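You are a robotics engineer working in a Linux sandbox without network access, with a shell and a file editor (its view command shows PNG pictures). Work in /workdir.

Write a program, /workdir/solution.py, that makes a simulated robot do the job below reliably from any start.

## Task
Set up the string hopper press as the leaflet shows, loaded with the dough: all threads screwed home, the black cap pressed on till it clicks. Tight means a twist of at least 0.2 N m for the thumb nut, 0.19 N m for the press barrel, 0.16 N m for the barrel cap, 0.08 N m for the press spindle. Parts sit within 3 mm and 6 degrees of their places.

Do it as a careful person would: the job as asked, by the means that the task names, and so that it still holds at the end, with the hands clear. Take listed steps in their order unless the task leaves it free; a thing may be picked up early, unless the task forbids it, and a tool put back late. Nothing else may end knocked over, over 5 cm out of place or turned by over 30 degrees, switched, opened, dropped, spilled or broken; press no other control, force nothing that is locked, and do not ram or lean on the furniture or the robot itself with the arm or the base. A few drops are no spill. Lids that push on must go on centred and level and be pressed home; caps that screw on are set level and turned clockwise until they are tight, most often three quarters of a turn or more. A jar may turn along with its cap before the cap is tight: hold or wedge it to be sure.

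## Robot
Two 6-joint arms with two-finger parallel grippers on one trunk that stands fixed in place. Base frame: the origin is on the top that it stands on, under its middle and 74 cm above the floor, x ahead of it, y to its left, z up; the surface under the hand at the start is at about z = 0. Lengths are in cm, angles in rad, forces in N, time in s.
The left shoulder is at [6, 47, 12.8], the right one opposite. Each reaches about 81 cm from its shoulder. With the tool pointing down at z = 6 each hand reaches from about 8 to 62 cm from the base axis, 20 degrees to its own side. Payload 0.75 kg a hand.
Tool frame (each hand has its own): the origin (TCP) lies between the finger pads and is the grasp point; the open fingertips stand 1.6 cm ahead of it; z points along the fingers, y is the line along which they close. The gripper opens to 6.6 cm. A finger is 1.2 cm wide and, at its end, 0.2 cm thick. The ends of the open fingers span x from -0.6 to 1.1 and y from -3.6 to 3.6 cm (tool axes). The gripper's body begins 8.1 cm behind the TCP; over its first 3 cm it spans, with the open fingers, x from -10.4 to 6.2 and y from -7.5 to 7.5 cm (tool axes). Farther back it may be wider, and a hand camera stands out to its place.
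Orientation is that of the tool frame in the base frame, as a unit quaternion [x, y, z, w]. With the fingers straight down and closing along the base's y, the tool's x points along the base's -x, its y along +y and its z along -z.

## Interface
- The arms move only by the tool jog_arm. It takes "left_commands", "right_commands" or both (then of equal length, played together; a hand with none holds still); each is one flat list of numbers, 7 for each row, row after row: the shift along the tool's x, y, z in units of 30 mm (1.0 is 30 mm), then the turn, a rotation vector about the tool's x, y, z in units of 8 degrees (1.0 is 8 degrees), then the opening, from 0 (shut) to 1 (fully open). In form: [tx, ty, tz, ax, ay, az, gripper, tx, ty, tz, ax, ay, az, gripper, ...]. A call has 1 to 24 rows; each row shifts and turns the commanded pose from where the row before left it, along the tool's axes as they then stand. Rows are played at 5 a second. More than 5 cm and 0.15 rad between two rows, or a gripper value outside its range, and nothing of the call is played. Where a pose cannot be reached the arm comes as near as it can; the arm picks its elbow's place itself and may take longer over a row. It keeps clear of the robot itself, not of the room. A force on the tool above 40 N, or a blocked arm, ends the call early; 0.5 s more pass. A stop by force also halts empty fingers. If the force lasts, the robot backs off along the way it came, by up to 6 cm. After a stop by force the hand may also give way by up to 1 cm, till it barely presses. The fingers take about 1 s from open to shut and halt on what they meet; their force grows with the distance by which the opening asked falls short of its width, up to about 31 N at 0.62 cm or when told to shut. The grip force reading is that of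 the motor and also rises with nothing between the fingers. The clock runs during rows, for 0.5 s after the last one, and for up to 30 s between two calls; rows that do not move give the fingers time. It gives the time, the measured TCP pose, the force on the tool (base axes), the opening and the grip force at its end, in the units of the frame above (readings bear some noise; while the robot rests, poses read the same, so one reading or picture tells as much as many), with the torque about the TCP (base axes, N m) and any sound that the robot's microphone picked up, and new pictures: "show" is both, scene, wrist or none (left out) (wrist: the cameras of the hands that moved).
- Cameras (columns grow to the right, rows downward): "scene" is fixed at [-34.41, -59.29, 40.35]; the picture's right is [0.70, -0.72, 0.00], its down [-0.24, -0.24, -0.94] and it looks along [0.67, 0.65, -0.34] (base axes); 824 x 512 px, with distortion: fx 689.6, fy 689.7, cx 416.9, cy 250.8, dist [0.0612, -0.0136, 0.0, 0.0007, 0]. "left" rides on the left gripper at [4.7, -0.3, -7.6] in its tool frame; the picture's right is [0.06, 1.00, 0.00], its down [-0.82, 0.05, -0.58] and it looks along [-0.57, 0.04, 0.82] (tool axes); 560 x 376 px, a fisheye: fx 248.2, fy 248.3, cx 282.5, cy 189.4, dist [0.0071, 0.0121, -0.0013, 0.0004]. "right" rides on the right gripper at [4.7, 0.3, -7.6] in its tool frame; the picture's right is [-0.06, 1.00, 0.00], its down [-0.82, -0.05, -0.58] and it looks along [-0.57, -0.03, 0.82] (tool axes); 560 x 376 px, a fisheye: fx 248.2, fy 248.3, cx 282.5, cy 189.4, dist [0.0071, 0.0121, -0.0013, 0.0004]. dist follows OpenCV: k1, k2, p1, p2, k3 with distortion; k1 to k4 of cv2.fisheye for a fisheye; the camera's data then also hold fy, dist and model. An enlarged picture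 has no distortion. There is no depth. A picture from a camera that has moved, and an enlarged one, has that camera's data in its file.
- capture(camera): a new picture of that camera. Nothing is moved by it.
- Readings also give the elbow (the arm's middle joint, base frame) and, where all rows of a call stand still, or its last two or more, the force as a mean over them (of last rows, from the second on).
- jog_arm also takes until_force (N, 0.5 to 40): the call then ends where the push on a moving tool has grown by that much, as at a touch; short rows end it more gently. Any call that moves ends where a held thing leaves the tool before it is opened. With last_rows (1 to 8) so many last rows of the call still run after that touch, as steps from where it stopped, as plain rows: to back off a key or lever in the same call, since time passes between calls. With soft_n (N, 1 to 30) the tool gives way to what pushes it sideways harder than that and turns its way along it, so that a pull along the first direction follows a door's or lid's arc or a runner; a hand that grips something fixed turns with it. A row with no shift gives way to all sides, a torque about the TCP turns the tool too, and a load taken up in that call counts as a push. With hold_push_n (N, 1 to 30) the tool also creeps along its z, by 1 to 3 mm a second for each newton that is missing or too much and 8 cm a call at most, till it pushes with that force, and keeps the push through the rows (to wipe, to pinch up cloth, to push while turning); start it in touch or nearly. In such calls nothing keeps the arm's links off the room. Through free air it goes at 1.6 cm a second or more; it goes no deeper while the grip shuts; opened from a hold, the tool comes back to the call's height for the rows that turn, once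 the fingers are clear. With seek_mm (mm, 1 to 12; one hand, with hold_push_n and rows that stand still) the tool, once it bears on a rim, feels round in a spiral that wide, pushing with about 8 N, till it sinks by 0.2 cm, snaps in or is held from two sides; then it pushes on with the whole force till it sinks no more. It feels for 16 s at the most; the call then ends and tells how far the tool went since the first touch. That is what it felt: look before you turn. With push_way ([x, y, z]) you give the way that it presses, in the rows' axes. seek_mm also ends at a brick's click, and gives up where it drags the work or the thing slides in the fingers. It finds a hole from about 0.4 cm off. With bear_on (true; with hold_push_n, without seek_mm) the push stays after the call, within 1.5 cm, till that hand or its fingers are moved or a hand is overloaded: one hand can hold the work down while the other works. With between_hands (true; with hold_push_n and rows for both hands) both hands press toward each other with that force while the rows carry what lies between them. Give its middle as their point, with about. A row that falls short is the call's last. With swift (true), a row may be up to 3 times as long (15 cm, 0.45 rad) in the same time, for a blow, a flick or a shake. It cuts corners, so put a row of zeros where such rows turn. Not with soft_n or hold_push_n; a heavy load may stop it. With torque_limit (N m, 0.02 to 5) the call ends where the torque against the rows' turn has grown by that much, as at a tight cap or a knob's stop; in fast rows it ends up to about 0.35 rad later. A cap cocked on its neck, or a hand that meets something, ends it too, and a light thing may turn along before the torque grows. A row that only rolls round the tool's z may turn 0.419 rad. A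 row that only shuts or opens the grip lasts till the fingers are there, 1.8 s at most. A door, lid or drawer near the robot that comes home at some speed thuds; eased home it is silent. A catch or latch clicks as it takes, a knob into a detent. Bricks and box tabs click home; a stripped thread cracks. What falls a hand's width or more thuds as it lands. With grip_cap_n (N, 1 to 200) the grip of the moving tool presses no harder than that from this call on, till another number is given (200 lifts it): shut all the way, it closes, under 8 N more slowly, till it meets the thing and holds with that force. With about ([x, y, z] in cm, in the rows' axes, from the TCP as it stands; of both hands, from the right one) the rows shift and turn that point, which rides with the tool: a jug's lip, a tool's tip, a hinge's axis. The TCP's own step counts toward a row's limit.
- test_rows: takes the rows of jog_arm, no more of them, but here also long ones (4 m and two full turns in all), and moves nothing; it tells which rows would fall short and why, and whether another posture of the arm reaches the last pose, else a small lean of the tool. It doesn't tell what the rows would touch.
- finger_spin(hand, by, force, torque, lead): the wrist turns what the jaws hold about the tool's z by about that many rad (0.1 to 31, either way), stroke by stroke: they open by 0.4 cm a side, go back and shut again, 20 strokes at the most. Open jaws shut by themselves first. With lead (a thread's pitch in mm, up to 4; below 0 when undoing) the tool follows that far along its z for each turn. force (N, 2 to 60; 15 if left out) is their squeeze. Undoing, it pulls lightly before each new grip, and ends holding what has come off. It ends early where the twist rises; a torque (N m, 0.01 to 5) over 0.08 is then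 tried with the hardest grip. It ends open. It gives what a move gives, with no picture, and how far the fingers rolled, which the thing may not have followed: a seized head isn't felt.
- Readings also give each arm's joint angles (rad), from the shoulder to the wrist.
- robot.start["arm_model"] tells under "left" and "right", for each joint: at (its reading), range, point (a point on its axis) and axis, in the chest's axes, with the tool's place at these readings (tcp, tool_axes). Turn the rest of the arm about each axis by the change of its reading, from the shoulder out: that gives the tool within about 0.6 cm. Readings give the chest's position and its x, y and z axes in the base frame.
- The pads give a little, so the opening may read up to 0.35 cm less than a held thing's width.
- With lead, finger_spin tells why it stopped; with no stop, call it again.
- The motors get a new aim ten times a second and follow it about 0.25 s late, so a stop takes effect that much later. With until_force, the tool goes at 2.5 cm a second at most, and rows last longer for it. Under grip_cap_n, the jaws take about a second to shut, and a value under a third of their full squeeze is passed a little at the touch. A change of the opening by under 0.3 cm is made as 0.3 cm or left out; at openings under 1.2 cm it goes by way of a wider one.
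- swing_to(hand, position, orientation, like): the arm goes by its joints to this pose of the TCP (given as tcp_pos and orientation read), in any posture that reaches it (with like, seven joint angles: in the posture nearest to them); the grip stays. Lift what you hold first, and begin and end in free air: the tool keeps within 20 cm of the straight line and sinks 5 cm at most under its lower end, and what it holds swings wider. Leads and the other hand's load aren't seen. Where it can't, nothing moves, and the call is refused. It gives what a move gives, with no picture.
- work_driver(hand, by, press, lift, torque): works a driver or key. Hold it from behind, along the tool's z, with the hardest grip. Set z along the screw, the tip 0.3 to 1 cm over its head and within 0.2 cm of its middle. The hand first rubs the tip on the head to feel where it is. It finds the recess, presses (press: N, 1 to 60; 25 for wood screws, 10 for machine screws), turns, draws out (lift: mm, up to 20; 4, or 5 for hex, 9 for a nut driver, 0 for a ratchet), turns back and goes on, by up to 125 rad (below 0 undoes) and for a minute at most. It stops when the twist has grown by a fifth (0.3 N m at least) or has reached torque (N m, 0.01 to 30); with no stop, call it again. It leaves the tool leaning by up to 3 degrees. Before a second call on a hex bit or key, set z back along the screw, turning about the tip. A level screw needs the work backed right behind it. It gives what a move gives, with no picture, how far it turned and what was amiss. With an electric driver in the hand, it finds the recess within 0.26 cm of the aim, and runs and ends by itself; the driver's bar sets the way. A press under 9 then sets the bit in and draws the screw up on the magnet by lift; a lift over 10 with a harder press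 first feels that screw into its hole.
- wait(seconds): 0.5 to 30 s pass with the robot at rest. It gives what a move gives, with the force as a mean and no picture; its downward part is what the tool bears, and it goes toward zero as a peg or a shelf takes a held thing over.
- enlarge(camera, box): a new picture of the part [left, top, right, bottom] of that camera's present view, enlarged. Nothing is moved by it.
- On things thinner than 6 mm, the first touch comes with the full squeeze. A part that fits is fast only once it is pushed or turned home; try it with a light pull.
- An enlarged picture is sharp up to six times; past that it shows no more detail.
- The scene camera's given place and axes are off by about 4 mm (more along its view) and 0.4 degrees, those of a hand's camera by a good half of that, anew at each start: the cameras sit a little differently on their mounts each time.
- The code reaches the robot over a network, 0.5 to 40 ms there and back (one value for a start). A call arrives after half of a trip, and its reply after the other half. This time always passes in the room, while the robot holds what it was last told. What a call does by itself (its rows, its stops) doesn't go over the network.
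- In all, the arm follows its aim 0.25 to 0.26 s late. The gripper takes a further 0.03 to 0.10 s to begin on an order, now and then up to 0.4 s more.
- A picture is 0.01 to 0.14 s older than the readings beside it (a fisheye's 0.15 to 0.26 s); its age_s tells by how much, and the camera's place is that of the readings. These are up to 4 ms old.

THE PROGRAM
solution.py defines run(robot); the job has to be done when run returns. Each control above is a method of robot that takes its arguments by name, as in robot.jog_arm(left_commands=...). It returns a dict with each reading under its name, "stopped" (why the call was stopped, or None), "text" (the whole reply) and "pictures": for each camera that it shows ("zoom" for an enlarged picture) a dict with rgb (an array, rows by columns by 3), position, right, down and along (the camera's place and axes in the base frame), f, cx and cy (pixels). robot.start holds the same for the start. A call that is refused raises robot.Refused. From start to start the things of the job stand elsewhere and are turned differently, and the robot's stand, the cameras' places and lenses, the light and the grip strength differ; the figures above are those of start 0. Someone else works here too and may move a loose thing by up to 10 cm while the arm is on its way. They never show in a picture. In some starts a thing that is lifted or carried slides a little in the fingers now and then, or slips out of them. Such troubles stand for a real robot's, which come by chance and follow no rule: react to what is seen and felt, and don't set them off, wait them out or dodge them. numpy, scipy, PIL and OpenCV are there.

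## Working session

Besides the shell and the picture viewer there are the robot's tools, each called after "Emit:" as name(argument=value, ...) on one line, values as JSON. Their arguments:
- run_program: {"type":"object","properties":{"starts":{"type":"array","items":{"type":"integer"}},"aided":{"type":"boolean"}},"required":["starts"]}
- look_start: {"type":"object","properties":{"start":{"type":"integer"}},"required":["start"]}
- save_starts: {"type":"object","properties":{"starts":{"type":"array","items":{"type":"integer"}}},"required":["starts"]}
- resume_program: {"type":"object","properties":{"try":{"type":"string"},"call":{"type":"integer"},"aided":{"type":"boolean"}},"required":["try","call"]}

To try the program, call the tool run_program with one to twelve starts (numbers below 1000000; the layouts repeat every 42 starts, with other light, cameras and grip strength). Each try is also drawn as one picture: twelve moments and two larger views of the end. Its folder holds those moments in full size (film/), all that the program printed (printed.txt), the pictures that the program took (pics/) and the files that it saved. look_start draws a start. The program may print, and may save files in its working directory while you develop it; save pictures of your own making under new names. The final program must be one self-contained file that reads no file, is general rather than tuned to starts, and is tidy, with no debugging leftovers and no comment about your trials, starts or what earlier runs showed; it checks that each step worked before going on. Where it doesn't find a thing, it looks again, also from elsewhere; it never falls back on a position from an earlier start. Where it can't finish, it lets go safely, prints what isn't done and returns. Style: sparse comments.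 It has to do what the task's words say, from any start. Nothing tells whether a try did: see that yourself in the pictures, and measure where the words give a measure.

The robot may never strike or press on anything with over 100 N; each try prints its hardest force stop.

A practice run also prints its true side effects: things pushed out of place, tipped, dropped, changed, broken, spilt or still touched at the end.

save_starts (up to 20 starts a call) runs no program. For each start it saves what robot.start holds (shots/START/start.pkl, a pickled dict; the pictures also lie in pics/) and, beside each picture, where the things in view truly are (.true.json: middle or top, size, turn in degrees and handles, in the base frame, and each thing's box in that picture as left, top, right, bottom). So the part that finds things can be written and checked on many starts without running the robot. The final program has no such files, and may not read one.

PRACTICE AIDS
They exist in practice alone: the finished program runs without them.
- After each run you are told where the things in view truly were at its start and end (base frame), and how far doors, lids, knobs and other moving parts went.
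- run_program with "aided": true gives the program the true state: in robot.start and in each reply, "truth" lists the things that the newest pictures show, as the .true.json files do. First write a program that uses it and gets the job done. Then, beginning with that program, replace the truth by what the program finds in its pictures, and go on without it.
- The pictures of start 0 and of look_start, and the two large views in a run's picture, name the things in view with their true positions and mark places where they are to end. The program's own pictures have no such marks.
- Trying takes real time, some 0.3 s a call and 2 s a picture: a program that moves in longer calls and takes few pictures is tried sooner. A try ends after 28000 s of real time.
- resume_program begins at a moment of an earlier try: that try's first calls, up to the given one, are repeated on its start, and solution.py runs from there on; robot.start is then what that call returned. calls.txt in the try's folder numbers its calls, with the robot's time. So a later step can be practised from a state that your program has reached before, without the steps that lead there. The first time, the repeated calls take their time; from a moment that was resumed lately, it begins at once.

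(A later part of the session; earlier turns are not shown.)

```bash
cd /workdir && cat src/d_view.py src/e_arm.py
```

```text
# ---------------------------------------------------------------- pictures

class View:
    """One picture; `pose` is the camera's frame in the base frame."""

    def __init__(self, picture):
        self.rgb = picture["rgb"]
        self.pose = frame(orthonormal(np.array([picture[k] for k in ("right", "down", "along")]).T),
                          picture["position"])
        self.f = np.array([picture["f"], picture.get("fy", picture["f"])])
        self.centre = np.array([picture["cx"], picture["cy"]])
        self.fisheye = np.array(picture["dist"][:4]) if picture.get("model") == "fisheye" else None
        self.size = np.array(self.rgb.shape[1::-1])
        self.free = np.ones(self.rgb.shape[:2], np.uint8)
        self.tensors = {}

    def bulge(self, angle):
        return 1 + np.polyval(np.r_[self.fisheye[::-1], 0], angle ** 2)

    def pixels(self, points):
        """Points in the camera's axes to pixels."""
        if self.fisheye is None:
            return points[..., :2] / np.maximum(points[..., 2:], 1e-3) * self.f + self.centre
        r = norm(points[..., :2], axis=-1, keepdims=True) + 1e-9
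        angle = np.arctan2(r, points[..., 2:])
        return points[..., :2] / r * angle * self.bulge(angle) * self.f + self.centre

    def rays(self, pixels):
        flat = (np.asarray(pixels, float) - self.centre) / self.f
        if self.fisheye is None:
            return unit(np.concatenate([flat, np.ones_like(flat[..., :1])], -1))
        angle = r = norm(flat, axis=-1, keepdims=True) + 1e-9
        for _ in range(6):
            angle = r / self.bulge(angle)
        return np.concatenate([flat / r * np.sin(angle), np.cos(angle)], -1)

    def project(self, points):
        return self.pixels(carry(inverse(self.pose), points))

    def ground(self, pixels, z):
        rays, eye = self.rays(pixels) @ self.pose[:3, :3].T, self.pose[:3, 3]
        return eye + rays * ((z - eye[2]) / np.minimum(rays[..., 2], -1e-3))[..., None]

    def shows(self, pixels, border=3):
        inside = ((pixels > border) & (pixels < self.size - 1 - border)).all(-1)
        u = np.clip(pixels, 0, self.size - 1).astype(int)
        return inside & (self.free[u[..., 1], u[..., 0]] > 0)

    def tensor(self, blur=1.0):
        """Colour structure tensor (xx, xy, yy) in units of the picture's usual grain."""
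        if blur not in self.tensors:
            r, g, b = cv2.split(cv2.GaussianBlur(np.log(self.rgb.astype(np.float32) + 14), (0, 0), blur))
            light = cv2.merge([(r + g + b) / 3, (r - b) * 0.8, (r + b) * 0.6 - g * 1.2])
            gx, gy = (cv2.Sobel(light, cv2.CV_32F, *d, scale=blur / 8) for d in ((1, 0), (0, 1)))
            J = cv2.merge([cv2.transform(m, np.ones((1, 3))) for m in (gx * gx, gx * gy, gy * gy)])
            usual = np.median((J[::4, ::4, 0] + J[::4, ::4, 2])[self.rgb[::4, ::4].max(2) > 40], overwrite_input=True)
            self.tensors[blur] = J / np.float32(np.clip(np.nan_to_num(usual) * 9, 0.012 ** 2, 0.03 ** 2))
        return self.tensors[blur]

    def tint(self, colour, blur):
        if (colour, blur) not in self.tensors:
            r, g, b = cv2.split(cv2.GaussianBlur(np.log(self.rgb.astype(np.float32) + 14), (0, 0), blur))
            self.tensors[colour, blur] = {
                "brass": lambda: g - b + 1.5 * np.maximum(g - 5.2, 0), "steel": lambda: b - r, "red": lambda: r - g,
                "white": lambda: b, "black": lambda: -r}[colour]()
        return self.tensors[colour, blur]

    def responses(self, blur, spread):
        """Edge strength across each of eight directions, thickened by `spread` pixels."""
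        if (blur, spread) not in self.tensors:
            J, maps = self.tensor(blur), []
            for a in np.arange(8) * np.pi / 8:
                c, s = np.cos(2 * a), np.sin(2 * a)
                lead = np.maximum(cv2.transform(J, np.array([[1.25 * c - 0.25, 2.5 * s, -1.25 * c - 0.25]])), 0)
                m = cv2.dilate(lead / (lead + 1), np.ones((spread, spread), np.uint8))
                m = cv2.GaussianBlur(m, (0, 0), spread / 3)
                maps.append(np.where(self.free > 0, m - 0.6 * cv2.blur(m, (8 * spread, 8 * spread)), 0))
            self.tensors[blur, spread] = np.array(maps, np.float32)
        return self.tensors[blur, spread]


def outline(view, shape, pose, spacing, others=None):
    """Visible edges of a shape: points, pixels, outward normals, and the colour inside its contour."""
    local = inverse(pose) @ view.pose
    eye = local[:3, 3]
    p, t, colour, tag = shape.edges(eye, spacing * norm(eye - shape.middle) / view.f[0])
    back = inverse(local)
    pixels = view.pixels(carry(back, p))
    along = view.pixels(carry(back, p + 0.01 * t)) - pixels
    points = carry(pose, p)
    keep = view.shows(pixels)
    if others is not None and keep.any():
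        behind = others.first_hit(view.pose[:3, 3], points - view.pose[:3, 3])
        keep &= behind > 0.995
        colour = np.where(np.isinf(behind), colour, 0)
    return points[keep], pixels[keep], unit(along[keep, ::-1] * [-1, 1]), colour[keep], tag[keep]


def peaks(view, pixels, normals, colour, reach, blur):
    """Edge peaks along each normal: their offsets in pixels and their strengths from 0 to 1."""
    steps = np.arange(-reach, reach + 0.1, 0.5 * blur)
    at = (pixels[:, None] + steps[:, None] * normals[:, None]).astype(np.float32)
    J = cv2.remap(view.tensor(blur), at, None, cv2.INTER_LINEAR)
    nx, ny = normals[:, :1], normals[:, 1:]
    across = J[..., 0] * nx * nx + 2 * J[..., 1] * nx * ny + J[..., 2] * ny * ny
    lead = np.maximum(across - 5 * (J[..., 0] + J[..., 2] - across), 0)[:, 1:-1]
    e = np.sqrt(np.maximum(across, 0))
    a, b, c = e[:, :-2], e[:, 1:-1], e[:, 2:]
    top = (b > a) & (b >= c) & view.shows(at[:, 1:-1], 1)
    offsets = steps[1:-1] + 0.25 * blur * np.where(top, (a - c) / np.minimum(a - 2 * b + c, -1e-9), 0)
    strength = np.where(top, lead / (lead + 1), 0)
    for k in set(colour) - {0}:
        tint = cv2.remap(view.tint(COLOURS[k], blur), at[colour == k], None, cv2.INTER_LINEAR)
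        strength[colour == k] *= np.clip(0.3 + 12 * (tint[:, :-2] - tint[:, 2:]), 0.05, 1)
    best = np.argsort(-strength * np.exp(-0.5 * (offsets / reach) ** 2), 1)[:, :5]
    return np.take_along_axis(offsets, best, 1), np.take_along_axis(strength, best, 1)


def sensitivity(view, points, normals, about):
    """How far each edge point moves along its normal for a shift and a turn about a point."""
    local = carry(inverse(view.pose), points)
    here = view.pixels(local)
    push = np.stack([((view.pixels(local + 1e-3 * axis) - here) * normals).sum(1) for axis in (X, Y, Z)], 1)
    push = push @ view.pose[:3, :3].T * 1e3
    return np.c_[push, cross(points - about, push)]


class Fit:
    def __init__(self, pose, score=0.0, count=0, information=None):
        self.pose, self.score, self.count = pose, score, count
        self.information = np.zeros((6, 6)) if information is None else information


def belief(pose, place, angle, axes=None):
    """Information matrix for a frame known to within `place` cm and `angle` rad along its own axes."""
    R = pose[:3, :3] if axes is None else axes
    information = np.zeros((6, 6))
    information[:3, :3] = R @ np.diag(np.ones(3) / np.square(place)) @ R.T
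    information[3:, 3:] = R @ np.diag(np.ones(3) / np.square(angle)) @ R.T
    return information


def refine(views, shape, pose, prior, slack=6.0, others=None, anchor=None, spacing=5.0, finest=0.9):
    """Pulls a shape's edges onto those of the pictures, from `slack` pixels off."""
    anchor = pose if anchor is None else anchor
    sigma, result = max(slack, finest), Fit(pose)
    for last in range(2):
        while True:
            blur = 2.0 if sigma > 4.5 else 1.0
            found = []
            for view in views:
                points, pixels, normals, colour, _ = outline(view, shape, pose, spacing, others)
                if len(points):
                    found.append((sensitivity(view, points, normals, pose[:3, 3]),
                                  *peaks(view, pixels, normals, colour, 2.5 * sigma + 2, blur)))
            if sum(len(f[0]) for f in found) < 12:
                return Fit(pose)
            J, offsets, strength = [np.concatenate(column) for column in zip(*found)]
            step, off = np.zeros(6), difference(pose, anchor)
            trust = min(0.25, 60 / len(J)) / sigma ** 2
            for _ in range(6):
                miss = offsets - (J @ step)[:, None]
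                like = strength * np.exp(-0.5 * (miss / sigma) ** 2)
                share = like / (like.sum(1, keepdims=True) + 0.25)
                information = (J.T * share.sum(1)) @ J * trust
                step += np.linalg.solve(information + prior, J.T @ (share * miss).sum(1) * trust - prior @ (off + step))
            pose = stepped(pose, step)
            result = Fit(pose, float(like.max(1).mean()), len(J), information)
            if sigma <= finest:
                break
            sigma = max(finest, sigma * 0.6)
    return result


def search(view, shape, poses, reach, others=None, stride=3, keep=3):
    """Slides each guess over the picture by up to `reach` pixels and returns the best ones."""
    maps = view.responses(1.0 if stride < 4 else 2.0, stride + 1 - stride % 2 + 2)
    pad = int(reach) + stride
    padded = np.pad(maps, ((0, 0), (pad, pad), (pad, pad)))
    width, area = padded.shape[2], padded[0].size
    steps = np.arange(-(int(reach) // stride), int(reach) // stride + 1) * stride
    du, dv = (g.ravel() for g in np.meshgrid(steps, steps))
    found = []
    for pose in poses:
        _, pixels, normals, colour, _ = outline(view, shape, pose, 7.0, others)
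        if len(pixels) < 12:
            continue
        if len(pixels) > 240:
            some = np.linspace(0, len(pixels) - 1, 240).astype(int)
            pixels, normals = pixels[some], normals[some]
        way = np.round(np.arctan2(normals[:, 1], normals[:, 0]) / (np.pi / 8)).astype(int) % 8
        u, v = np.round(pixels + pad).astype(int).T
        score = padded.take((way * area + v * width + u)[:, None] + dv * width + du).mean(0)
        score -= 0.04 * (du ** 2 + dv ** 2) / max(reach, 1) ** 2
        k, middle = score.argmax(), pixels.mean(0)
        slide = view.pose @ frame(swing(view.rays(middle), view.rays(middle + [du[k], dv[k]]))) @ inverse(view.pose)
        found.append((Fit(slide @ pose, float(score[k]), len(pixels)), pose))
    return sorted(found, key=lambda f: -f[0].score)[:keep]


def match(views, shape, guesses, place, angle, others=None, axes=None, keep=3):
    """The best fit of a shape that lies about `place` cm and `angle` rad from one of the guesses."""
    view, best = views[-1], Fit(guesses[0])
    scale = view.f[0] / norm(carry(guesses[0], shape.middle) - view.pose[:3, 3])
    reach = min(2.5 * np.max(place) * scale + 3, 150)
    stride = 2 if reach < 20 else 3 if reach < 45 else 5
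    for start, guess in search(view, shape, guesses, reach, others, stride, keep):
        fit = refine(views, shape, start.pose, belief(guess, place, angle, axes), stride + 2.5, others, guess)
        best = max(best, fit, key=lambda f: f.score)
    return best


# ---------------------------------------------------------------- arms

class Trouble(Exception):
    """A step went wrong and may be tried again."""


UPPER_ARM, FOREARM, HAND, CROOK, WIDEST = 30.585, 29.97, 19.97, 0.1958, 6.6
LOWEST = np.array([-3.0, -1.75, 0.36, -2.2, 0.2, -3.0])
HIGHEST = np.array([3.0, 1.17, 3.0, 2.2, 2.16, 3.0])
LEVERS = np.array([45.0, 45, 35, 20, 20, 8])


def about(angle, i, j):
    R = np.zeros(np.shape(angle) + (3, 3))
    R[..., i, i] = R[..., j, j] = np.cos(angle)
    R[..., j, i], R[..., i, j], R[..., 3 - i - j, 3 - i - j] = np.sin(angle), -np.sin(angle), 1
    return R


def about_y(angle):
    return about(angle, 2, 0)


def about_z(angle):
    return about(angle, 0, 1)


class Arm:
    """One arm. Joints are as the motors read them; poses are where the tool truly is."""

    def __init__(self, robot, hand, arms):
        self.robot, self.hand, self.arms = robot, hand, arms
        self.side = 1 if hand == "left" else -1
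        self.signs = np.array([-self.side, 1, 1, -self.side, 1, -self.side])
        self.shoulder = np.add(robot.start["arm_model"][hand]["point"][1], robot.start["chest position"])
        self.faults = np.zeros(FAULTS.shape)
        self.read(robot.start)
        self.lens = View(robot.start["pictures"][hand])
        self.bracket = inverse(self.bare(self.q)[0]) @ self.lens.pose
        self.aim, self.drift, self.synced = self.q.copy(), np.zeros(6), False
        self.opening = self.gap / WIDEST
        self.load = None

    @property
    def mount(self):
        return frame(turn(self.faults[13:]), self.faults[10:13]) @ self.bracket

    def read(self, reply):
        key = self.hand + "_"
        if key + "joint angles" not in reply:
            return
        q = np.delete(reply[key + "joint angles"], 2) * self.signs
        J = self.jacobian(q)[:3]
        miss = reply[key + "tcp_pos"] - self.bare(q)[0][:3, 3]
        self.q = q + J.T @ np.linalg.solve(J @ J.T + 1500 * np.eye(3), miss)
        self.gap, self.squeeze = reply[key + "finger_gap"], reply[key + "finger_force"]
        self.force = np.array(reply.get(key + "mean force", reply[key + "ft_force"]))
        self.twist = -np.dot(reply[key + "torque"], self.bare(q)[0][:3, 2])

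    def bare(self, q):
        """Tool frames, elbows and wrists for ideal joints."""
        q = np.asarray(q, float)
        swivel = about_z(q[..., 0])
        elbow = self.shoulder + UPPER_ARM * (swivel @ about_y(q[..., 1] + CROOK))[..., 2]
        R = swivel @ about_y(q[..., 1] + q[..., 2])
        wrist = elbow + FOREARM * R[..., 2]
        R = R @ about_z(q[..., 3]) @ about_y(q[..., 4]) @ about_z(q[..., 5])
        M = np.zeros(q.shape[:-1] + (4, 4))
        M[..., :3, :3], M[..., :3, 3], M[..., 3, 3] = R, wrist + HAND * R[..., 2], 1
        return M, elbow, wrist

    def true_joints(self, q, faults=None):
        return q + fault_terms(np.asarray(q, float)) @ (self.faults if faults is None else faults)

    def tool(self, q=None):
        return self.bare(self.true_joints(self.q if q is None else q))[0]

    def jacobian(self, q):
        M = self.bare(q + 1e-5 * np.eye(7, 6, -1))[0]
        w = (M[1:, :3, :3] @ M[0, :3, :3].T)[:, [2, 0, 1], [1, 2, 0]]
        return np.c_[M[1:, :3, 3] - M[0, :3, 3], w].T * 1e5

    def solve(self, M):
        """Joints for true tool poses, and whether they lie within the arm's range."""
        M = np.asarray(M)
        w = M[..., :3, 3] - HAND * M[..., :3, 2] - self.shoulder
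        swivel = np.arctan2(w[..., 1], w[..., 0])
        bend = np.arccos(np.clip(((w ** 2).sum(-1) - UPPER_ARM ** 2 - FOREARM ** 2) / (2 * UPPER_ARM * FOREARM), -1, 1))
        upper = (np.arctan2(norm(w[..., :2], axis=-1), w[..., 2])
                 - np.arctan2(FOREARM * np.sin(bend), UPPER_ARM + FOREARM * np.cos(bend)))
        R = np.swapaxes(about_z(swivel) @ about_y(upper + bend), -1, -2) @ M[..., :3, :3]
        ideal = np.stack([swivel, upper - CROOK, bend + CROOK, np.arctan2(R[..., 1, 2], R[..., 0, 2]),
                          np.arccos(np.clip(R[..., 2, 2], -1, 1)), np.arctan2(R[..., 2, 1], -R[..., 2, 0])], -1)
        q = ideal
        for _ in range(3):
            q = q + ideal - self.true_joints(q)
        return q, ((q > LOWEST) & (q < HIGHEST)).all(-1) & (bend > 0.05)

    def call(self, name, **arguments):
        try:
            reply = getattr(self.robot, name)(**arguments)
        except self.robot.Refused as refusal:
            raise Trouble(f"{name} was refused: {refusal}") from None
        for arm in self.arms:
            arm.read(reply)
        return reply

    def lose_aim(self):
        self.aim, self.drift, self.synced = self.q.copy(), np.zeros(6), False

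    def sync(self):
        """In free air: names the present pose as the commanded one, so that it is known again."""
        if not self.synced:
            aim = self.q + self.play(self.q).mean(0)
            M = self.bare(aim)[0]
            self.call("swing_to", hand=self.hand, position=M[:3, 3].tolist(),
                      orientation=Rotation.from_matrix(M[:3, :3]).as_quat().tolist(),
                      like=np.insert(aim * self.signs, 2, 0).tolist())
            self.aim, self.drift, self.synced = aim, np.zeros(6), True

    def play(self, q):
        """By how much the aim has to lead each joint before it slides down and before it slides up."""
        reach = UPPER_ARM * np.sin(q[1] + CROOK) + FOREARM * np.sin(q[1] + q[2])
        return 1e-3 * np.array([[-3, -8 - 0.72 * reach, -14, -3.5, -5, -4], [3, 0, 0, 3.5, 5, 4]])

    def send(self, aims, **options):
        """Plays joint aims as rows, one each fifth of a second."""
        reply = None
        while len(aims):
            rows, here, last = [], self.bare(self.aim)[0], self.aim
            while len(aims) and len(rows) < 24:
                for share in 0.7 ** np.arange(12):
                    aim = last + share * (aims[0] - last)
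                    step = inverse(here) @ self.bare(aim)[0]
                    if norm(step[:3, 3]) < 4.8 and norm(turn_vector(step)) < 0.147:
                        break
                aims = aims[1:] if share == 1 else aims
                rows.append([*(step[:3, 3] / 3), *(turn_vector(step) / (8 * DEG)), self.opening])
                here, last = here @ step, aim
            reply = self.call("jog_arm", **{self.hand + "_commands": np.ravel(rows).tolist()}, **options)
            self.aim = last
            if reply["stopped"] or "as far as the arm can" in reply["text"]:
                self.lose_aim()
                raise Trouble(f"the {self.hand} arm was stopped: {reply['stopped'] or 'out of reach'}")
        return reply

    def follow(self, path, speed=3.0, **options):
        """Moves through joint waypoints at up to `speed` cm a row, leading each joint by its friction."""
        points = [self.q]
        for q in path:
            points += list(np.linspace(points[-1], q, 2 + int(abs(q - points[-1]).max() / 0.03))[1:])
        points = np.array(points)
        M = self.bare(points)[0]
        turns = Rotation.from_matrix(np.swapaxes(M[1:, :3, :3], 1, 2) @ M[:-1, :3, :3]).magnitude()
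        cost = np.r_[0, np.cumsum(np.maximum(norm(np.diff(M[:, :3, 3], axis=0), axis=1) / speed, turns / 0.135) + 1e-9)]
        count = int(cost[-1] + 1)
        pace = np.r_[0.3, 0.7, np.ones(count - 2), 0.7, 0.3] if count > 2 else np.ones(count)
        marks = np.cumsum(pace) / pace.sum() * cost[-1]
        aims, lead, before = [], self.aim - self.q, self.q
        for q in np.stack([np.interp(marks, cost, joint) for joint in points.T], 1):
            low, high = self.play(q) + self.drift
            lead = np.where(q - before > 3e-4, high, np.where(q - before < -3e-4, low, np.clip(lead, low, high)))
            aims.append(q + lead)
            before = q
        return self.send(aims + aims[-1:], **options)

    def line(self, goal, speed=1.5, **options):
        start = self.tool()
        step = difference(goal, start)
        shares = np.linspace(0, 1, 2 + int(norm(step[:3]) / 1.5 + norm(step[3:]) / 0.15))[1:]
        path, reached = self.solve([stepped(start, share * step) for share in shares])
        if not reached[-1] or abs(np.diff(np.r_[[self.q], path], axis=0)).max() > 1.0:
            raise Trouble("a straight move leaves the arm's range")
        return self.follow(path, speed, **options)

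    def roll(self, angle, rate=0.4, **options):
        """Turns the last joint alone; tells whether a rising twist ended the turn."""
        count = int(abs(angle) / rate) + 1
        rows = [[0, 0, 0, 0, 0, angle / count / (8 * DEG), self.opening]] * count
        for first in range(0, count, 24):
            reply = self.call("jog_arm", **{self.hand + "_commands": np.ravel(rows[first:first + 24]).tolist()}, **options)
            if reply["stopped"]:
                self.lose_aim()
                return True
        self.aim = self.aim + angle * np.eye(6)[5]
        return False

    def rest(self, rows=1):
        """Takes the strain off the joints, so that they stop creeping."""
        return self.send([self.q + self.play(self.q).mean(0) + self.drift] * rows)

    def settle(self, goal, point=(0, 0, 0), across=0.05, along=0.1, angle=0.01, tries=10, way=Z):
        """Nudges a few joints at a time until a point of the tool is at its goal."""
        stalls, edge = np.zeros(6), np.zeros(6)
        subsets = np.indices((2,) * 6).reshape(6, -1).T[1:]
        W = np.diag([1 / across] * 3 + [1 / angle] * 3)
        W[:3, :3] += np.outer(way, way) * (1 / along - 1 / across)
        for attempt in range(tries + 1):
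            here = self.tool()
            miss = W @ difference(goal @ frame(p=point), here @ frame(p=point))
            if norm(miss) < 1.25 or attempt == tries:
                return norm(miss) < 2.5
            J = self.jacobian(self.q)
            J[:3] += cross(J[3:].T, here[:3, :3] @ point).T
            A = (W @ J) * subsets[:, None, :]
            At = np.swapaxes(A, 1, 2)
            steps = np.linalg.solve(At @ A + 300 * np.eye(6), (At @ miss)[..., None])
            scatter = (A ** 2).sum((1, 2)) * 0.0007 ** 2
            want = steps[np.argmin((((A @ steps)[..., 0] - miss) ** 2).sum(1) + scatter), :, 0]
            low, high = self.play(self.q) + self.drift
            middle, width, ways, before = (low + high) / 2, (high - low) / 2, np.sign(want), self.q
            lead = np.where(ways == edge, self.aim - before + ways * stalls * 0.12 * width,
                            middle + ways * width * np.where(abs(want) > 0.006, 0.9, 0.65))
            lead = np.clip(np.where(ways == 0, middle, lead), middle - 4 * width, middle + 4 * width)
            self.send([before + want + lead] * 2)
            slid = (self.q - before) * ways > 0.001
            self.drift += np.where(slid, 0.2 * (self.aim - self.q - middle - ways * width), 0)
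            stalls, edge = np.where(slid | (ways != edge), 0, stalls) + (~slid), ways

    def grip(self, gap, force=None, rows=1):
        self.opening = float(np.clip(gap / WIDEST, 0, 1))
        return self.send([self.aim] * rows, **({} if force is None else {"grip_cap_n": force}))

    def picture(self, points=None, margin=8, smallest=70):
        """A fisheye picture, or an enlarged one of the box round some points."""
        if points is None:
            view = View(self.call("capture", camera=self.hand)["pictures"][self.hand])
        else:
            self.lens.pose = self.tool() @ self.mount
            pixels = np.clip(self.lens.project(points), 0, self.lens.size)
            half = np.clip(np.ptp(pixels, axis=0).max() / 2 + margin, smallest / 2, 150)
            middle = np.clip((pixels.min(0) + pixels.max(0)) / 2, half, self.lens.size - half)
            box = np.r_[middle - half, middle + half].round().astype(int).tolist()
            view = View(self.call("enlarge", camera=self.hand, box=box)["pictures"]["zoom"])
        return self.masked(view, self.q, self.gap)

    def masked(self, view, q, gap):
        """Gives a view its true pose and marks what the fingers and the rim of the lens hide."""
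        view.pose, view.q, view.gap, view.arm = self.tool(q) @ self.mount, q, gap, self
        hidden = np.zeros_like(view.free)
        for side in (-1, 1):
            for corners in FINGER_COVER:
                line = np.concatenate(np.linspace(corners, np.roll(corners, -1, 0), 8, axis=1))
                pixels = view.pixels(carry(inverse(self.mount), (line + (0, gap / 2, 0)) * (1, side, 1)))
                cv2.fillPoly(hidden, [np.clip(pixels, -2e4, 2e4).round().astype(np.int32)], 1)
        if view.fisheye is not None:
            rows, columns = np.indices(hidden.shape)
            hidden[np.hypot(columns - view.centre[0], rows - view.centre[1]) > 1.09 * view.f[0]] = 1
        view.free = 1 - cv2.dilate(hidden, np.ones((5, 5), np.uint8))
        return view

    def sight_fingers(self):
        """Finds the camera's true place on the hand from the outlines of the open fingers."""
        self.grip(WIDEST, rows=2)
        lines, views = finger_lines(self.gap), [self.picture()]
        for side in (-1, 1):
            corners = np.array([(1, 0, 1.6), (2, 1.0, -2.5), (-0.6, -0.7, -1)]) + (0, self.gap / 2, 0)
            views.append(self.picture(carry(self.tool(), corners * (1, side, 1)), 14))
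        for view in views:
            view.pose, view.free = self.mount, np.ones_like(view.free)
        wide = views[0]
        points, _, normals, _, _ = outline(wide, lines, np.eye(4), 5.0)
        shifts = np.mgrid[-0.9:0.91:0.06, -0.9:0.91:0.06, -1.4:1.41:0.2].reshape(3, -1).T
        pixels = wide.pixels(carry(inverse(self.mount), points) + shifts[:, None])
        light = cv2.GaussianBlur(np.log(wide.rgb[..., 0] + np.float32(14)), (0, 0), 1.0)
        inside, outside = (cv2.remap(light, (pixels + k * normals).astype(np.float32), None, cv2.INTER_LINEAR)
                           for k in (-2, 2))
        guess = frame(p=self.mount[:3, :3] @ shifts[np.clip(outside - inside, -0.2, 0.5).mean(1).argmax()])
        fit = refine(views[1:], lines, guess, belief(guess, 0.5, 0.003), 7.0, spacing=8.0)
        if fit.score > 0.5:
            self.bracket = inverse(fit.pose) @ self.mount
        return fit.score > 0.5


FINGER_COVER = [np.array(corners) for corners in (
    [(0.82, 0, 1.5), (0.82, 0.2, 1.5), (2.0, 2.7, -4.2), (2.7, 3.3, -5.2), (-0.2, 5.5, -9.5), (-3.4, 2, -9),
     (-2.9, 0.62, -5.4), (-0.18, 0, 1.5)],
    [(0.82, 0, 1.5), (2.7, 0.5, -4.6), (3.3, 0.7, -5.4), (3.3, 3.0, -5.4), (1.8, 4.5, -9), (0.8, 0.5, -9), (-2.9, 0.62, -5.4)])]


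def finger_lines(gap):
    edges = (([(0.82, 0.188, 1.5), (1.98, 2.638, -4.2)], (1, 1, 0.3)), ([(-0.18, 0, 1.5), (-2.55, 0.664, -5)], -Y),
             ([(0.82, 0, 1.5), (-0.18, 0, 1.5)], Z - Y))
    return Shape(*[Wire(np.add(ends, (0, gap / 2, 0)) * (1, side, 1), np.multiply(out, (1, side, 1)))
                   for ends, out in edges for side in (-1, 1)], colour="black")


# likely sizes of six joint offsets, the sag of four joints, and the camera's shift and turn on the hand
FAULTS = np.array([0.02, 0.02, 0.02, 0.05, 0.03, 0.05, 0.015, 0.012, 0.015, 0.008, 0.025, 0.02, 0.05, 0.004, 0.004, 0.002])


def fault_terms(q):
    """How each fault of the arm shows in each joint."""
    upper, fore = q[..., 1] + CROOK, q[..., 1] + q[..., 2]
    sf, cf, s3, c3, s4, c4 = (f(a) for a in (fore, q[..., 3], q[..., 4]) for f in (np.sin, np.cos))
    hand = cf * c3 * s4 + sf * c4
    terms = np.zeros(q.shape[:-1] + (6, len(FAULTS)))
    terms[..., :6] = np.eye(6)
    terms[..., 1, 6], terms[..., 2, 7] = np.sin(upper) + 0.7 * sf + 0.2 * hand - 1, sf + 0.3 * hand - 1
    terms[..., 3, 8], terms[..., 4, 9] = -sf * s3 * s4, sf * c3 * c4 + cf * s4
    return terms


class Sightings:
    """Views of the base, from which the faults of both arms are worked out."""

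    def __init__(self, arms):
        self.arms, self.seen, self.places = arms, [], []

    def add(self, view, fit, anew=False):
        if anew or not self.places:
            self.places.append(np.r_[fit.pose[:2, 3], np.arctan2(fit.pose[1, 0], fit.pose[0, 0])])
        spread = np.linalg.inv(fit.information + 1e-3 * np.eye(6)) + np.diag([0.06 ** 2] * 3 + [0.003 ** 2] * 3)
        self.seen.append((self.arms.index(view.arm), len(self.places) - 1, view.q, inverse(view.pose) @ fit.pose,
                          np.linalg.cholesky(np.linalg.inv(spread)).T))

    def solve(self):
        """Returns where the base stands."""
        size = len(FAULTS)
        x = np.concatenate([arm.faults for arm in self.arms] + self.places)
        prior = np.r_[1 / FAULTS, 1 / FAULTS, np.full(len(x) - 2 * size, 1e-3)] ** 2
        for _ in range(4):
            H, g = np.diag(prior), -prior * x * (np.arange(len(x)) < 2 * size)
            for k, epoch, q, relative, weight in self.seen:
                arm, own, place = self.arms[k], slice(k * size, (k + 1) * size), 2 * size + 3 * epoch
                joints = arm.true_joints(q, x[own])
                tool = arm.bare(joints)[0]
                seen = tool @ frame(turn(x[own][13:]), x[own][10:13]) @ arm.bracket @ relative
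                miss = weight @ difference(shift(*x[place:place + 2]) @ spin(x[place + 2]), seen)
                slope, J = np.zeros((6, len(x))), arm.jacobian(joints) @ fault_terms(q)
                J[:3, 10:13] = J[3:, 13:] = tool[:3, :3]
                J[:3] += cross(J[3:].T, seen[:3, 3] - tool[:3, 3]).T
                slope[:, own], slope[[0, 1, 5], place + np.arange(3)] = J, -1
                slope, trust = weight @ slope, 1 / (1 + miss @ miss / 30)
                H, g = H + trust * slope.T @ slope, g + trust * slope.T @ miss
            x = x + np.linalg.solve(H, g)
        for k, arm in enumerate(self.arms):
            arm.faults = x[k * size:(k + 1) * size]
        self.places = list(x[2 * size:].reshape(-1, 3))
        return shift(*x[-3:-1]) @ spin(x[-1])
```

```bash
cd /workdir && cat src/f_room.py src/g_sight.py
```

```text
# ---------------------------------------------------------------- keeping clear

def finger_balls():
    balls, back = [], 0.12
    while back < 9:
        r = min(0.12 + 0.19 * back, 1.25)
        low, high = max(min(-0.6, -0.36 * back), -2.9) + 0.8 * r, min(1.0 + 0.32 * back, 3.4) - 0.8 * r
        for x in np.linspace(low, high, 2 + int((high - low) / max(0.35, 1.3 * r))):
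            balls.append((x, r + min(0.1 * back, 0.7), 1.6 - back, r))
        back += max(0.3, 1.1 * r)
    return np.array(balls)


FINGER = finger_balls()
HAND_BALLS = np.array([(x, y, -10.0, 2.0) for x in (-1.2, 1.2) for y in (-6, -3, 0, 3, 6)]
                      + [(5.2, 0, -8.0, 1.4), (-5.0, 0, -13.5, 2.2), (0, 0, -13.5, 3.0), (0, 0, -17, 3.2), (0, 0, -20.5, 3.6)]
                      + [(x, y, z, 2.0) for x, z in ((-9.6, -11.8), (-7.6, -13)) for y in (-1, 1)])


def hand_balls(gap):
    fingers = FINGER + (0, gap / 2, 0, 0)
    return np.r_[fingers, fingers * (1, -1, 1, 1), HAND_BALLS]


def surface_balls(shape, spacing=0.8):
    """Points spread over a shape, as balls of no size."""
    points = np.concatenate([shape.edges(shape.middle + 40 * unit(way), spacing)[0]
                             for way in ((1, 0.1, 0.5), (-1, 0.1, -0.5), (0.1, 1, -0.5), (0.1, -1, 0.5))])
    points = points[np.unique(np.round(points / spacing * 1.5), axis=0, return_index=True)[1]]
    return np.c_[points, np.zeros(len(points))]


BOARDS = [Block((20.5, y, 0), (50.5, y + 27, 0.9)) for y in (20.4, -34.6)]
BATTENS = [Block((42.7, y - 0.4, 0.9), (49.3, y + 0.4, 1.9)) for y in (32.5, 42.5)]
STAND = Block((42.8, -31.2, 0.9), (47.2, -26.8, 3.3))
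FURNITURE = Shape(*BOARDS, *BATTENS, STAND, Block((-60, 67.9, 0), (90, 90, 99)), Block((72, -90, 0), (90, 90, 99)),
                  (Block((0, -22.3, 0), (12, 22.3, 29)), shift(53.8, 6.4) @ spin(35 * DEG, Y)))
POLE = Shape(Lathe([(0, 0), (5.6, 0), (5.6, 5), (4.2, 5), (4.2, 11), (0, 11)]),
             (Lathe([(0, 0), (2.6, 0), (2.6, 70), (0, 70)]), shift(z=9) @ spin(-15 * DEG, Y)))
ARM_FOOT = Shape(Lathe([(0, 0), (12.5, 0), (12.5, 4.5), (11.5, 8), (9, 11.8), (5, 15), (0, 16)]))


class Thing:
    """A part: loose at `pose`, in a hand at `in_hand`, or on the base at `seat`."""

    def __init__(self, name, kind, pose):
        self.name, self.kind, self.pose, self.shape = name, kind, pose, SHAPES[kind]
        self.in_hand = self.seat = None

    def solid(self):
        return self.shape.placed(self.pose)

    def middle(self):
        return carry(self.pose, self.shape.middle)


class Room:
    """All that the arms must keep clear of."""

    def __init__(self, arms):
        self.arms, self.things, self.anchor, self.base = arms, {}, np.eye(4), None
        self.trunk = POLE + Shape(*[piece for arm in arms
                                    for piece in ARM_FOOT.placed(frame(p=arm.shoulder * (1, 1, 0))).pieces])

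    def set_base(self, pose):
        self.base = pose
        for thing in self.things.values():
            if thing.seat is not None:
                thing.pose = pose @ thing.seat

    def loose(self, skip=()):
        pieces = [piece for thing in self.things.values() if thing not in skip and thing.pose is not None
                  for piece in thing.solid().pieces]
        if self.base is not None and "base" not in skip:
            pieces += (BASE + PLATE_SOLID).placed(self.base).pieces
        return pieces

    def solids(self, skip=()):
        return Shape(*self.trunk.pieces, *FURNITURE.placed(self.anchor).pieces, *self.loose(skip))

    def link_balls(self, arm, q):
        _, elbow, wrist = arm.bare(arm.true_joints(q))
        balls = [(arm.shoulder + s * (elbow - arm.shoulder), 5.0) for s in (0.5, 0.67, 0.84, 1)]
        balls += [(elbow + s * (wrist - elbow), 3.8) for s in (0.17, 0.34, 0.5, 0.67, 0.84)]
        return np.stack([np.c_[centre, np.full(len(q), r)] for centre, r in balls], 1)

    def clearance(self, arm, q, balls, solids, most=2.5, links=True):
        """How far the hand (and the arm) stays from everything, for each set of joints."""
        q = np.atleast_2d(q)
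        M = arm.tool(q)
        placed = np.einsum("nij,bj->nbi", M[:, :3, :3], balls[:, :3]) + M[:, None, :3, 3]
        placed = np.concatenate([placed, np.broadcast_to(balls[:, 3:], placed.shape[:2] + (1,))], 2)
        if links:
            placed = np.concatenate([placed, self.link_balls(arm, q)], 1)
        flat = placed.reshape(-1, 4)
        room = np.minimum(solids.distance(flat[:, :3], flat[:, 3] + most), flat[:, 2]) - flat[:, 3]
        room = room.reshape(len(q), -1).min(1)
        if links:
            upper = unit(arm.bare(q)[1] - arm.shoulder)[:, None]
            own = placed[:, np.flatnonzero(balls[:, 3] > 1.2)]
            room = np.minimum(room, (norm(cross(own[..., :3] - arm.shoulder, upper), axis=2) - own[..., 3] - 4.0
                                     + 99 * (((own[..., :3] - arm.shoulder) * upper).sum(2) < 0)).min(1))
        for other in self.arms:
            if other is not arm and links:
                M = other.tool()
                theirs = np.r_[self.link_balls(other, other.q[None])[0],
                               [(*carry(M, (x, 0, z)), r) for x, z, r in ((0, -3, 6), (-2, -11, 10), (0, -19, 4))]]
                big = placed[:, placed[0, :, 3] > 1.2][:, :, None]
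                room = np.minimum(room, (norm(big[..., :3] - theirs[:, :3], axis=3) - big[..., 3] - theirs[:, 3]).min((1, 2)))
        return room

    def body(self, arm, gap=None):
        balls = hand_balls(arm.gap if gap is None else gap)
        if arm.load:
            own = surface_balls(arm.load.shape)
            balls = np.r_[balls, np.c_[carry(arm.load.in_hand, own[:, :3]), own[:, 3]]]
        return balls

    def route(self, arm, goal, margin=1.5):
        """Joint waypoints to a goal that keep a margin from everything."""
        balls, solids = self.body(arm), self.solids()
        ends = np.array([arm.q, goal])
        tight = np.minimum(self.clearance(arm, ends, balls, solids), margin) - 0.15

        def span(a, b):
            return norm((a - b) * LEVERS, axis=-1)

        def free(a, b):
            q = np.linspace(a, b, 2 + int(span(a, b) / 1.5))
            need = np.minimum(margin, np.minimum(*[t + 0.12 * span(q, end) for t, end in zip(tight, ends)]))
            return all((self.clearance(arm, q[k::3], balls, solids) >= need[k::3]).all() for k in range(min(3, len(q))))

        def raised(q):
            M = arm.tool(q)
            lifts = [moved(M, height * way) for height in (3, 6, 10, 15, 21) for way in (Z, unit(Z - M[:3, 2]))]
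            solved, reached = arm.solve(lifts)
            bent = [q - np.array([0, a, b, 0, c, 0]) for a, b, c in
                    ((0.12, 0, 0), (0.3, 0, 0), (0.5, 0, 0), (0.3, -0.3, 0), (0.5, -0.4, 0), (0, 0.3, -0.3), (0, 0.6, -0.6))]
            return [q] + [w for w in [*solved[reached], *bent] if (w > LOWEST).all() and (w < HIGHEST).all()]

        if free(arm.q, goal):
            return [goal]
        outs, ins, known = raised(arm.q), raised(goal), {}
        middle = np.array([0, 0.05, 1.35, 0, 1.74, 0]) + (arm.q + goal) / 2 * (1, 0, 0, 0, 0, 1)
        ways = [[a, b] for a in outs for b in ins] + [[a, middle, b] for a in outs for b in ins]
        for way in sorted(ways, key=lambda w: sum(map(span, [arm.q] + w, w + [goal]))):
            legs = list(zip([arm.q] + way, way + [goal]))
            for a, b in [legs[0], legs[-1]] + legs[1:-1]:
                key = a.tobytes() + b.tobytes()
                if key not in known:
                    known[key] = free(a, b)
                if not known[key]:
                    break
            else:
                return way + [goal]
        raise Trouble("no free way for the arm")

    def travel(self, arm, goal, speed=3.0):
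        arm.sync()
        arm.follow(self.route(arm, goal), speed)


def strain(q):
    """A cost that grows toward the limits of the joints and for a stretched or folded arm."""
    room = np.minimum(q - LOWEST, HIGHEST - q)
    return (np.maximum(1 - room / (0.2, 0.2, 0.55, 0.5, 0.25, 0.25), 0) ** 2).sum(-1) * 3 + 0.3 * q[..., 3] ** 2


def downward(roll, lean=0.0, toward=0.0):
    """Tool axes: the camera on the side `roll`, the fingers leaning out toward `toward`."""
    return turn(cross(heading(toward), Z) * lean) @ np.array([heading(roll), cross(-Z, heading(roll)), -Z]).T


def vantage(room, arm, target, at=(1.0, 0, 9.0), leans=(0, 20, 40), liking=None, margin=2.0):
    """Joints that bring a point to the place `at` of the tool frame."""
    out = np.arctan2(*(target - arm.shoulder)[1::-1])
    axes = np.array([downward(roll, lean * DEG, toward) for roll in np.arange(16) * np.pi / 8 for lean in leans
                     for toward in (out + np.arange(8) * np.pi / 4 if lean else [0])])
    M = np.array([frame(R, target - R @ at) for R in axes])
    q, reached = arm.solve(M)
    cost = strain(q) + 2 * np.arccos(np.clip(-axes[:, 2, 2], -1, 1)) + norm((q - arm.q) * LEVERS, axis=1) / 60
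    cost = cost + (liking(M) if liking else 0)
    order = [k for k in np.argsort(cost) if reached[k]]
    balls, solids = room.body(arm), room.solids()
    for first in range(0, len(order), 16):
        some = q[order[first:first + 16]]
        clear = room.clearance(arm, some, balls, solids, margin + 0.1) >= margin
        if clear.any():
            return some[clear.argmax()]
    return None


# ---------------------------------------------------------------- looking at things

def around(point, radius):
    return point + radius * np.r_[np.eye(3), -np.eye(3)]


def tilt(pose):
    return angle_between(pose[:3, 2], Z)


def righted(pose, about=(0, 0, 0)):
    """The same pose with its axis straight up."""
    R = swing(pose[:3, 2], Z) @ pose[:3, :3]
    return frame(R, carry(pose, about) - R @ about)


def turned(pose, vector, about):
    pivot = frame(p=carry(pose, about))
    return pivot @ frame(turn(vector)) @ inverse(pivot) @ pose


class Eyes:
    def __init__(self, room):
        self.room, self.sightings = room, Sightings(room.arms)

    def cover(self, view, skip=()):
        """Whatever may hide something else from this view."""
        pieces = self.room.loose(skip)
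        for arm in self.room.arms:
            if arm.load and arm.load not in skip:
                pieces += arm.load.shape.placed(arm.tool() @ arm.load.in_hand).pieces
        return Shape(*pieces) if pieces else None

    def close_up(self, arm, shape, pose, margin=1.2):
        return arm.picture(around(carry(pose, shape.middle), max(4.0, 0.9 * shape.radius + margin)))

    def station(self, arm, place=0.5, skip=()):
        """Finds the base, with all that sits on it, in a new wide picture."""
        room, view = self.room, arm.picture()
        seated = [thing for thing in room.things.values() if thing.seat is not None and thing not in skip]
        shape = Shape(*BASE.pieces, *[piece for thing in seated for piece in thing.shape.placed(thing.seat).pieces])
        level = righted(room.base)
        level[2, 3] = 0
        fit = match([view], shape, [level], (place, place, 0.3), (0.01, 0.01, 0.02 + 0.03 * place),
                    self.cover(view, ["base"] + seated))
        note("station", arm, fit, room.base)
        if fit.score < 0.35 or fit.count < 40:
            raise Trouble("the base is not where it was")
        room.set_base(fit.pose)
        return view, fit

    def loose_thing(self, arm, thing, place=0.6, angle=0.06):
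        """Measures a thing from where the hand is."""
        view = self.close_up(arm, thing.shape, thing.pose, 2 * place)
        folds = FOLDS.get(thing.kind)
        turns = np.arange(0, 2 * np.pi / folds, 0.2) if folds and thing.kind != "bridge" else [0]
        others = self.cover(view, [thing])
        fit = match([view], thing.shape, [thing.pose @ spin(wrap(a, 2 * np.pi / (folds or 1))) for a in turns],
                    place, (angle, angle, 0.1), others)
        if tilt(fit.pose) < 4 * DEG:
            level = righted(fit.pose, thing.shape.middle)
            fit = refine([view], thing.shape, level, belief(level, place, (0.005, 0.005, 0.1)), 3.0, others)
        note(thing.name, arm, fit, thing.pose, view, thing.shape)
        if fit.score < 0.3:
            raise Trouble(f"the {thing.name} is not where it was")
        thing.pose = fit.pose
        return fit

    def mate(self, arm, thing, seat, radius):
        """Measures closely what a part is to go onto; returns where the base would be by that."""
        room = self.room
        view = arm.picture(around((room.base @ seat)[:3, 3], radius))
        pivot = frame(p=seat[:3, 3])
        shape = thing.shape.placed(thing.seat) if thing else BASE
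        shape, guess = shape.placed(inverse(pivot)), room.base @ pivot
        others = self.cover(view, [thing or "base"])
        fit = match([view], shape, [guess], (0.15, 0.15, 0.08), (0.003, 0.003, 0.006), others)
        note("mate", arm, fit, guess, view, shape, others)
        if fit.score < 0.25:
            raise Trouble("the place for the part is not seen")
        return fit.pose @ inverse(pivot)

    def held_thing(self, arm):
        """Measures how the load sits between the fingers; it may have swung about them."""
        thing, tool = arm.load, arm.tool()
        pivot = frame(p=carry(inverse(thing.in_hand), (0.3, 0, 1.0)))
        shape, guess = thing.shape.placed(inverse(pivot)), tool @ thing.in_hand @ pivot
        view = self.close_up(arm, shape, guess)
        fit = match([view], shape, [guess], (0.2, 0.08, 0.15), (0.025, 0.05, 0.08), axes=tool[:3, :3])
        swung = [turned(guess, tool[:3, 1] * a * DEG, (0, 0, 0)) for a in (0, 8, -8, 17, -17, 28, -28, 40, -40, 55, -55)]
        other = match([view], shape, swung, (0.4, 0.15, 0.4), (0.05, 0.12, 0.12), axes=tool[:3, :3])
        fit = other if other.score > fit.score + 0.06 else fit
        note("held " + thing.name, arm, fit, guess, view, shape)
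        if fit.score < 0.25:
            raise Trouble(f"the {thing.name} is not seen in the hand")
        thing.in_hand = inverse(tool) @ fit.pose @ inverse(pivot)
        return fit

    def outlook(self, arm, pose, points):
        """A free pose near this one from which the camera sees most of these points."""
        room = self.room
        lens = arm.masked(arm.lens, arm.q, arm.gap)
        held = arm.load.shape.placed(inverse(arm.mount) @ arm.load.in_hand) if arm.load else None
        flat = unit(cross(pose[:3, 1], Z))
        flat, across = flat * np.sign(flat @ pose[:3, 0]), cross(Z, flat)
        shifts = np.array([up * Z - back * flat + side * across for up in (0, 2, 4) for back in (0, 2, 3.5, 5, 6.5)
                           for side in (0, -3, 3, -6, 6)])
        poses = np.array([moved(pose, by) for by in shifts])
        q, reached = arm.solve(poses)
        worth = []
        for M in poses:
            local = carry(inverse(M @ arm.mount), points)
            seen = lens.shows(lens.pixels(local), 8)
            worth.append((seen & (held.first_hit(np.zeros(3), local) > 1) if held else seen).mean())
        order = [k for k in np.argsort(0.04 * norm(shifts, axis=1) + 0.03 * strain(q) - worth) if reached[k]]
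        balls, solids = room.body(arm), room.solids()
        for k in order:
            if room.clearance(arm, q[k], balls, solids)[0] > 0.7:
                return q[k]
        raise Trouble("no free place to look from")
```

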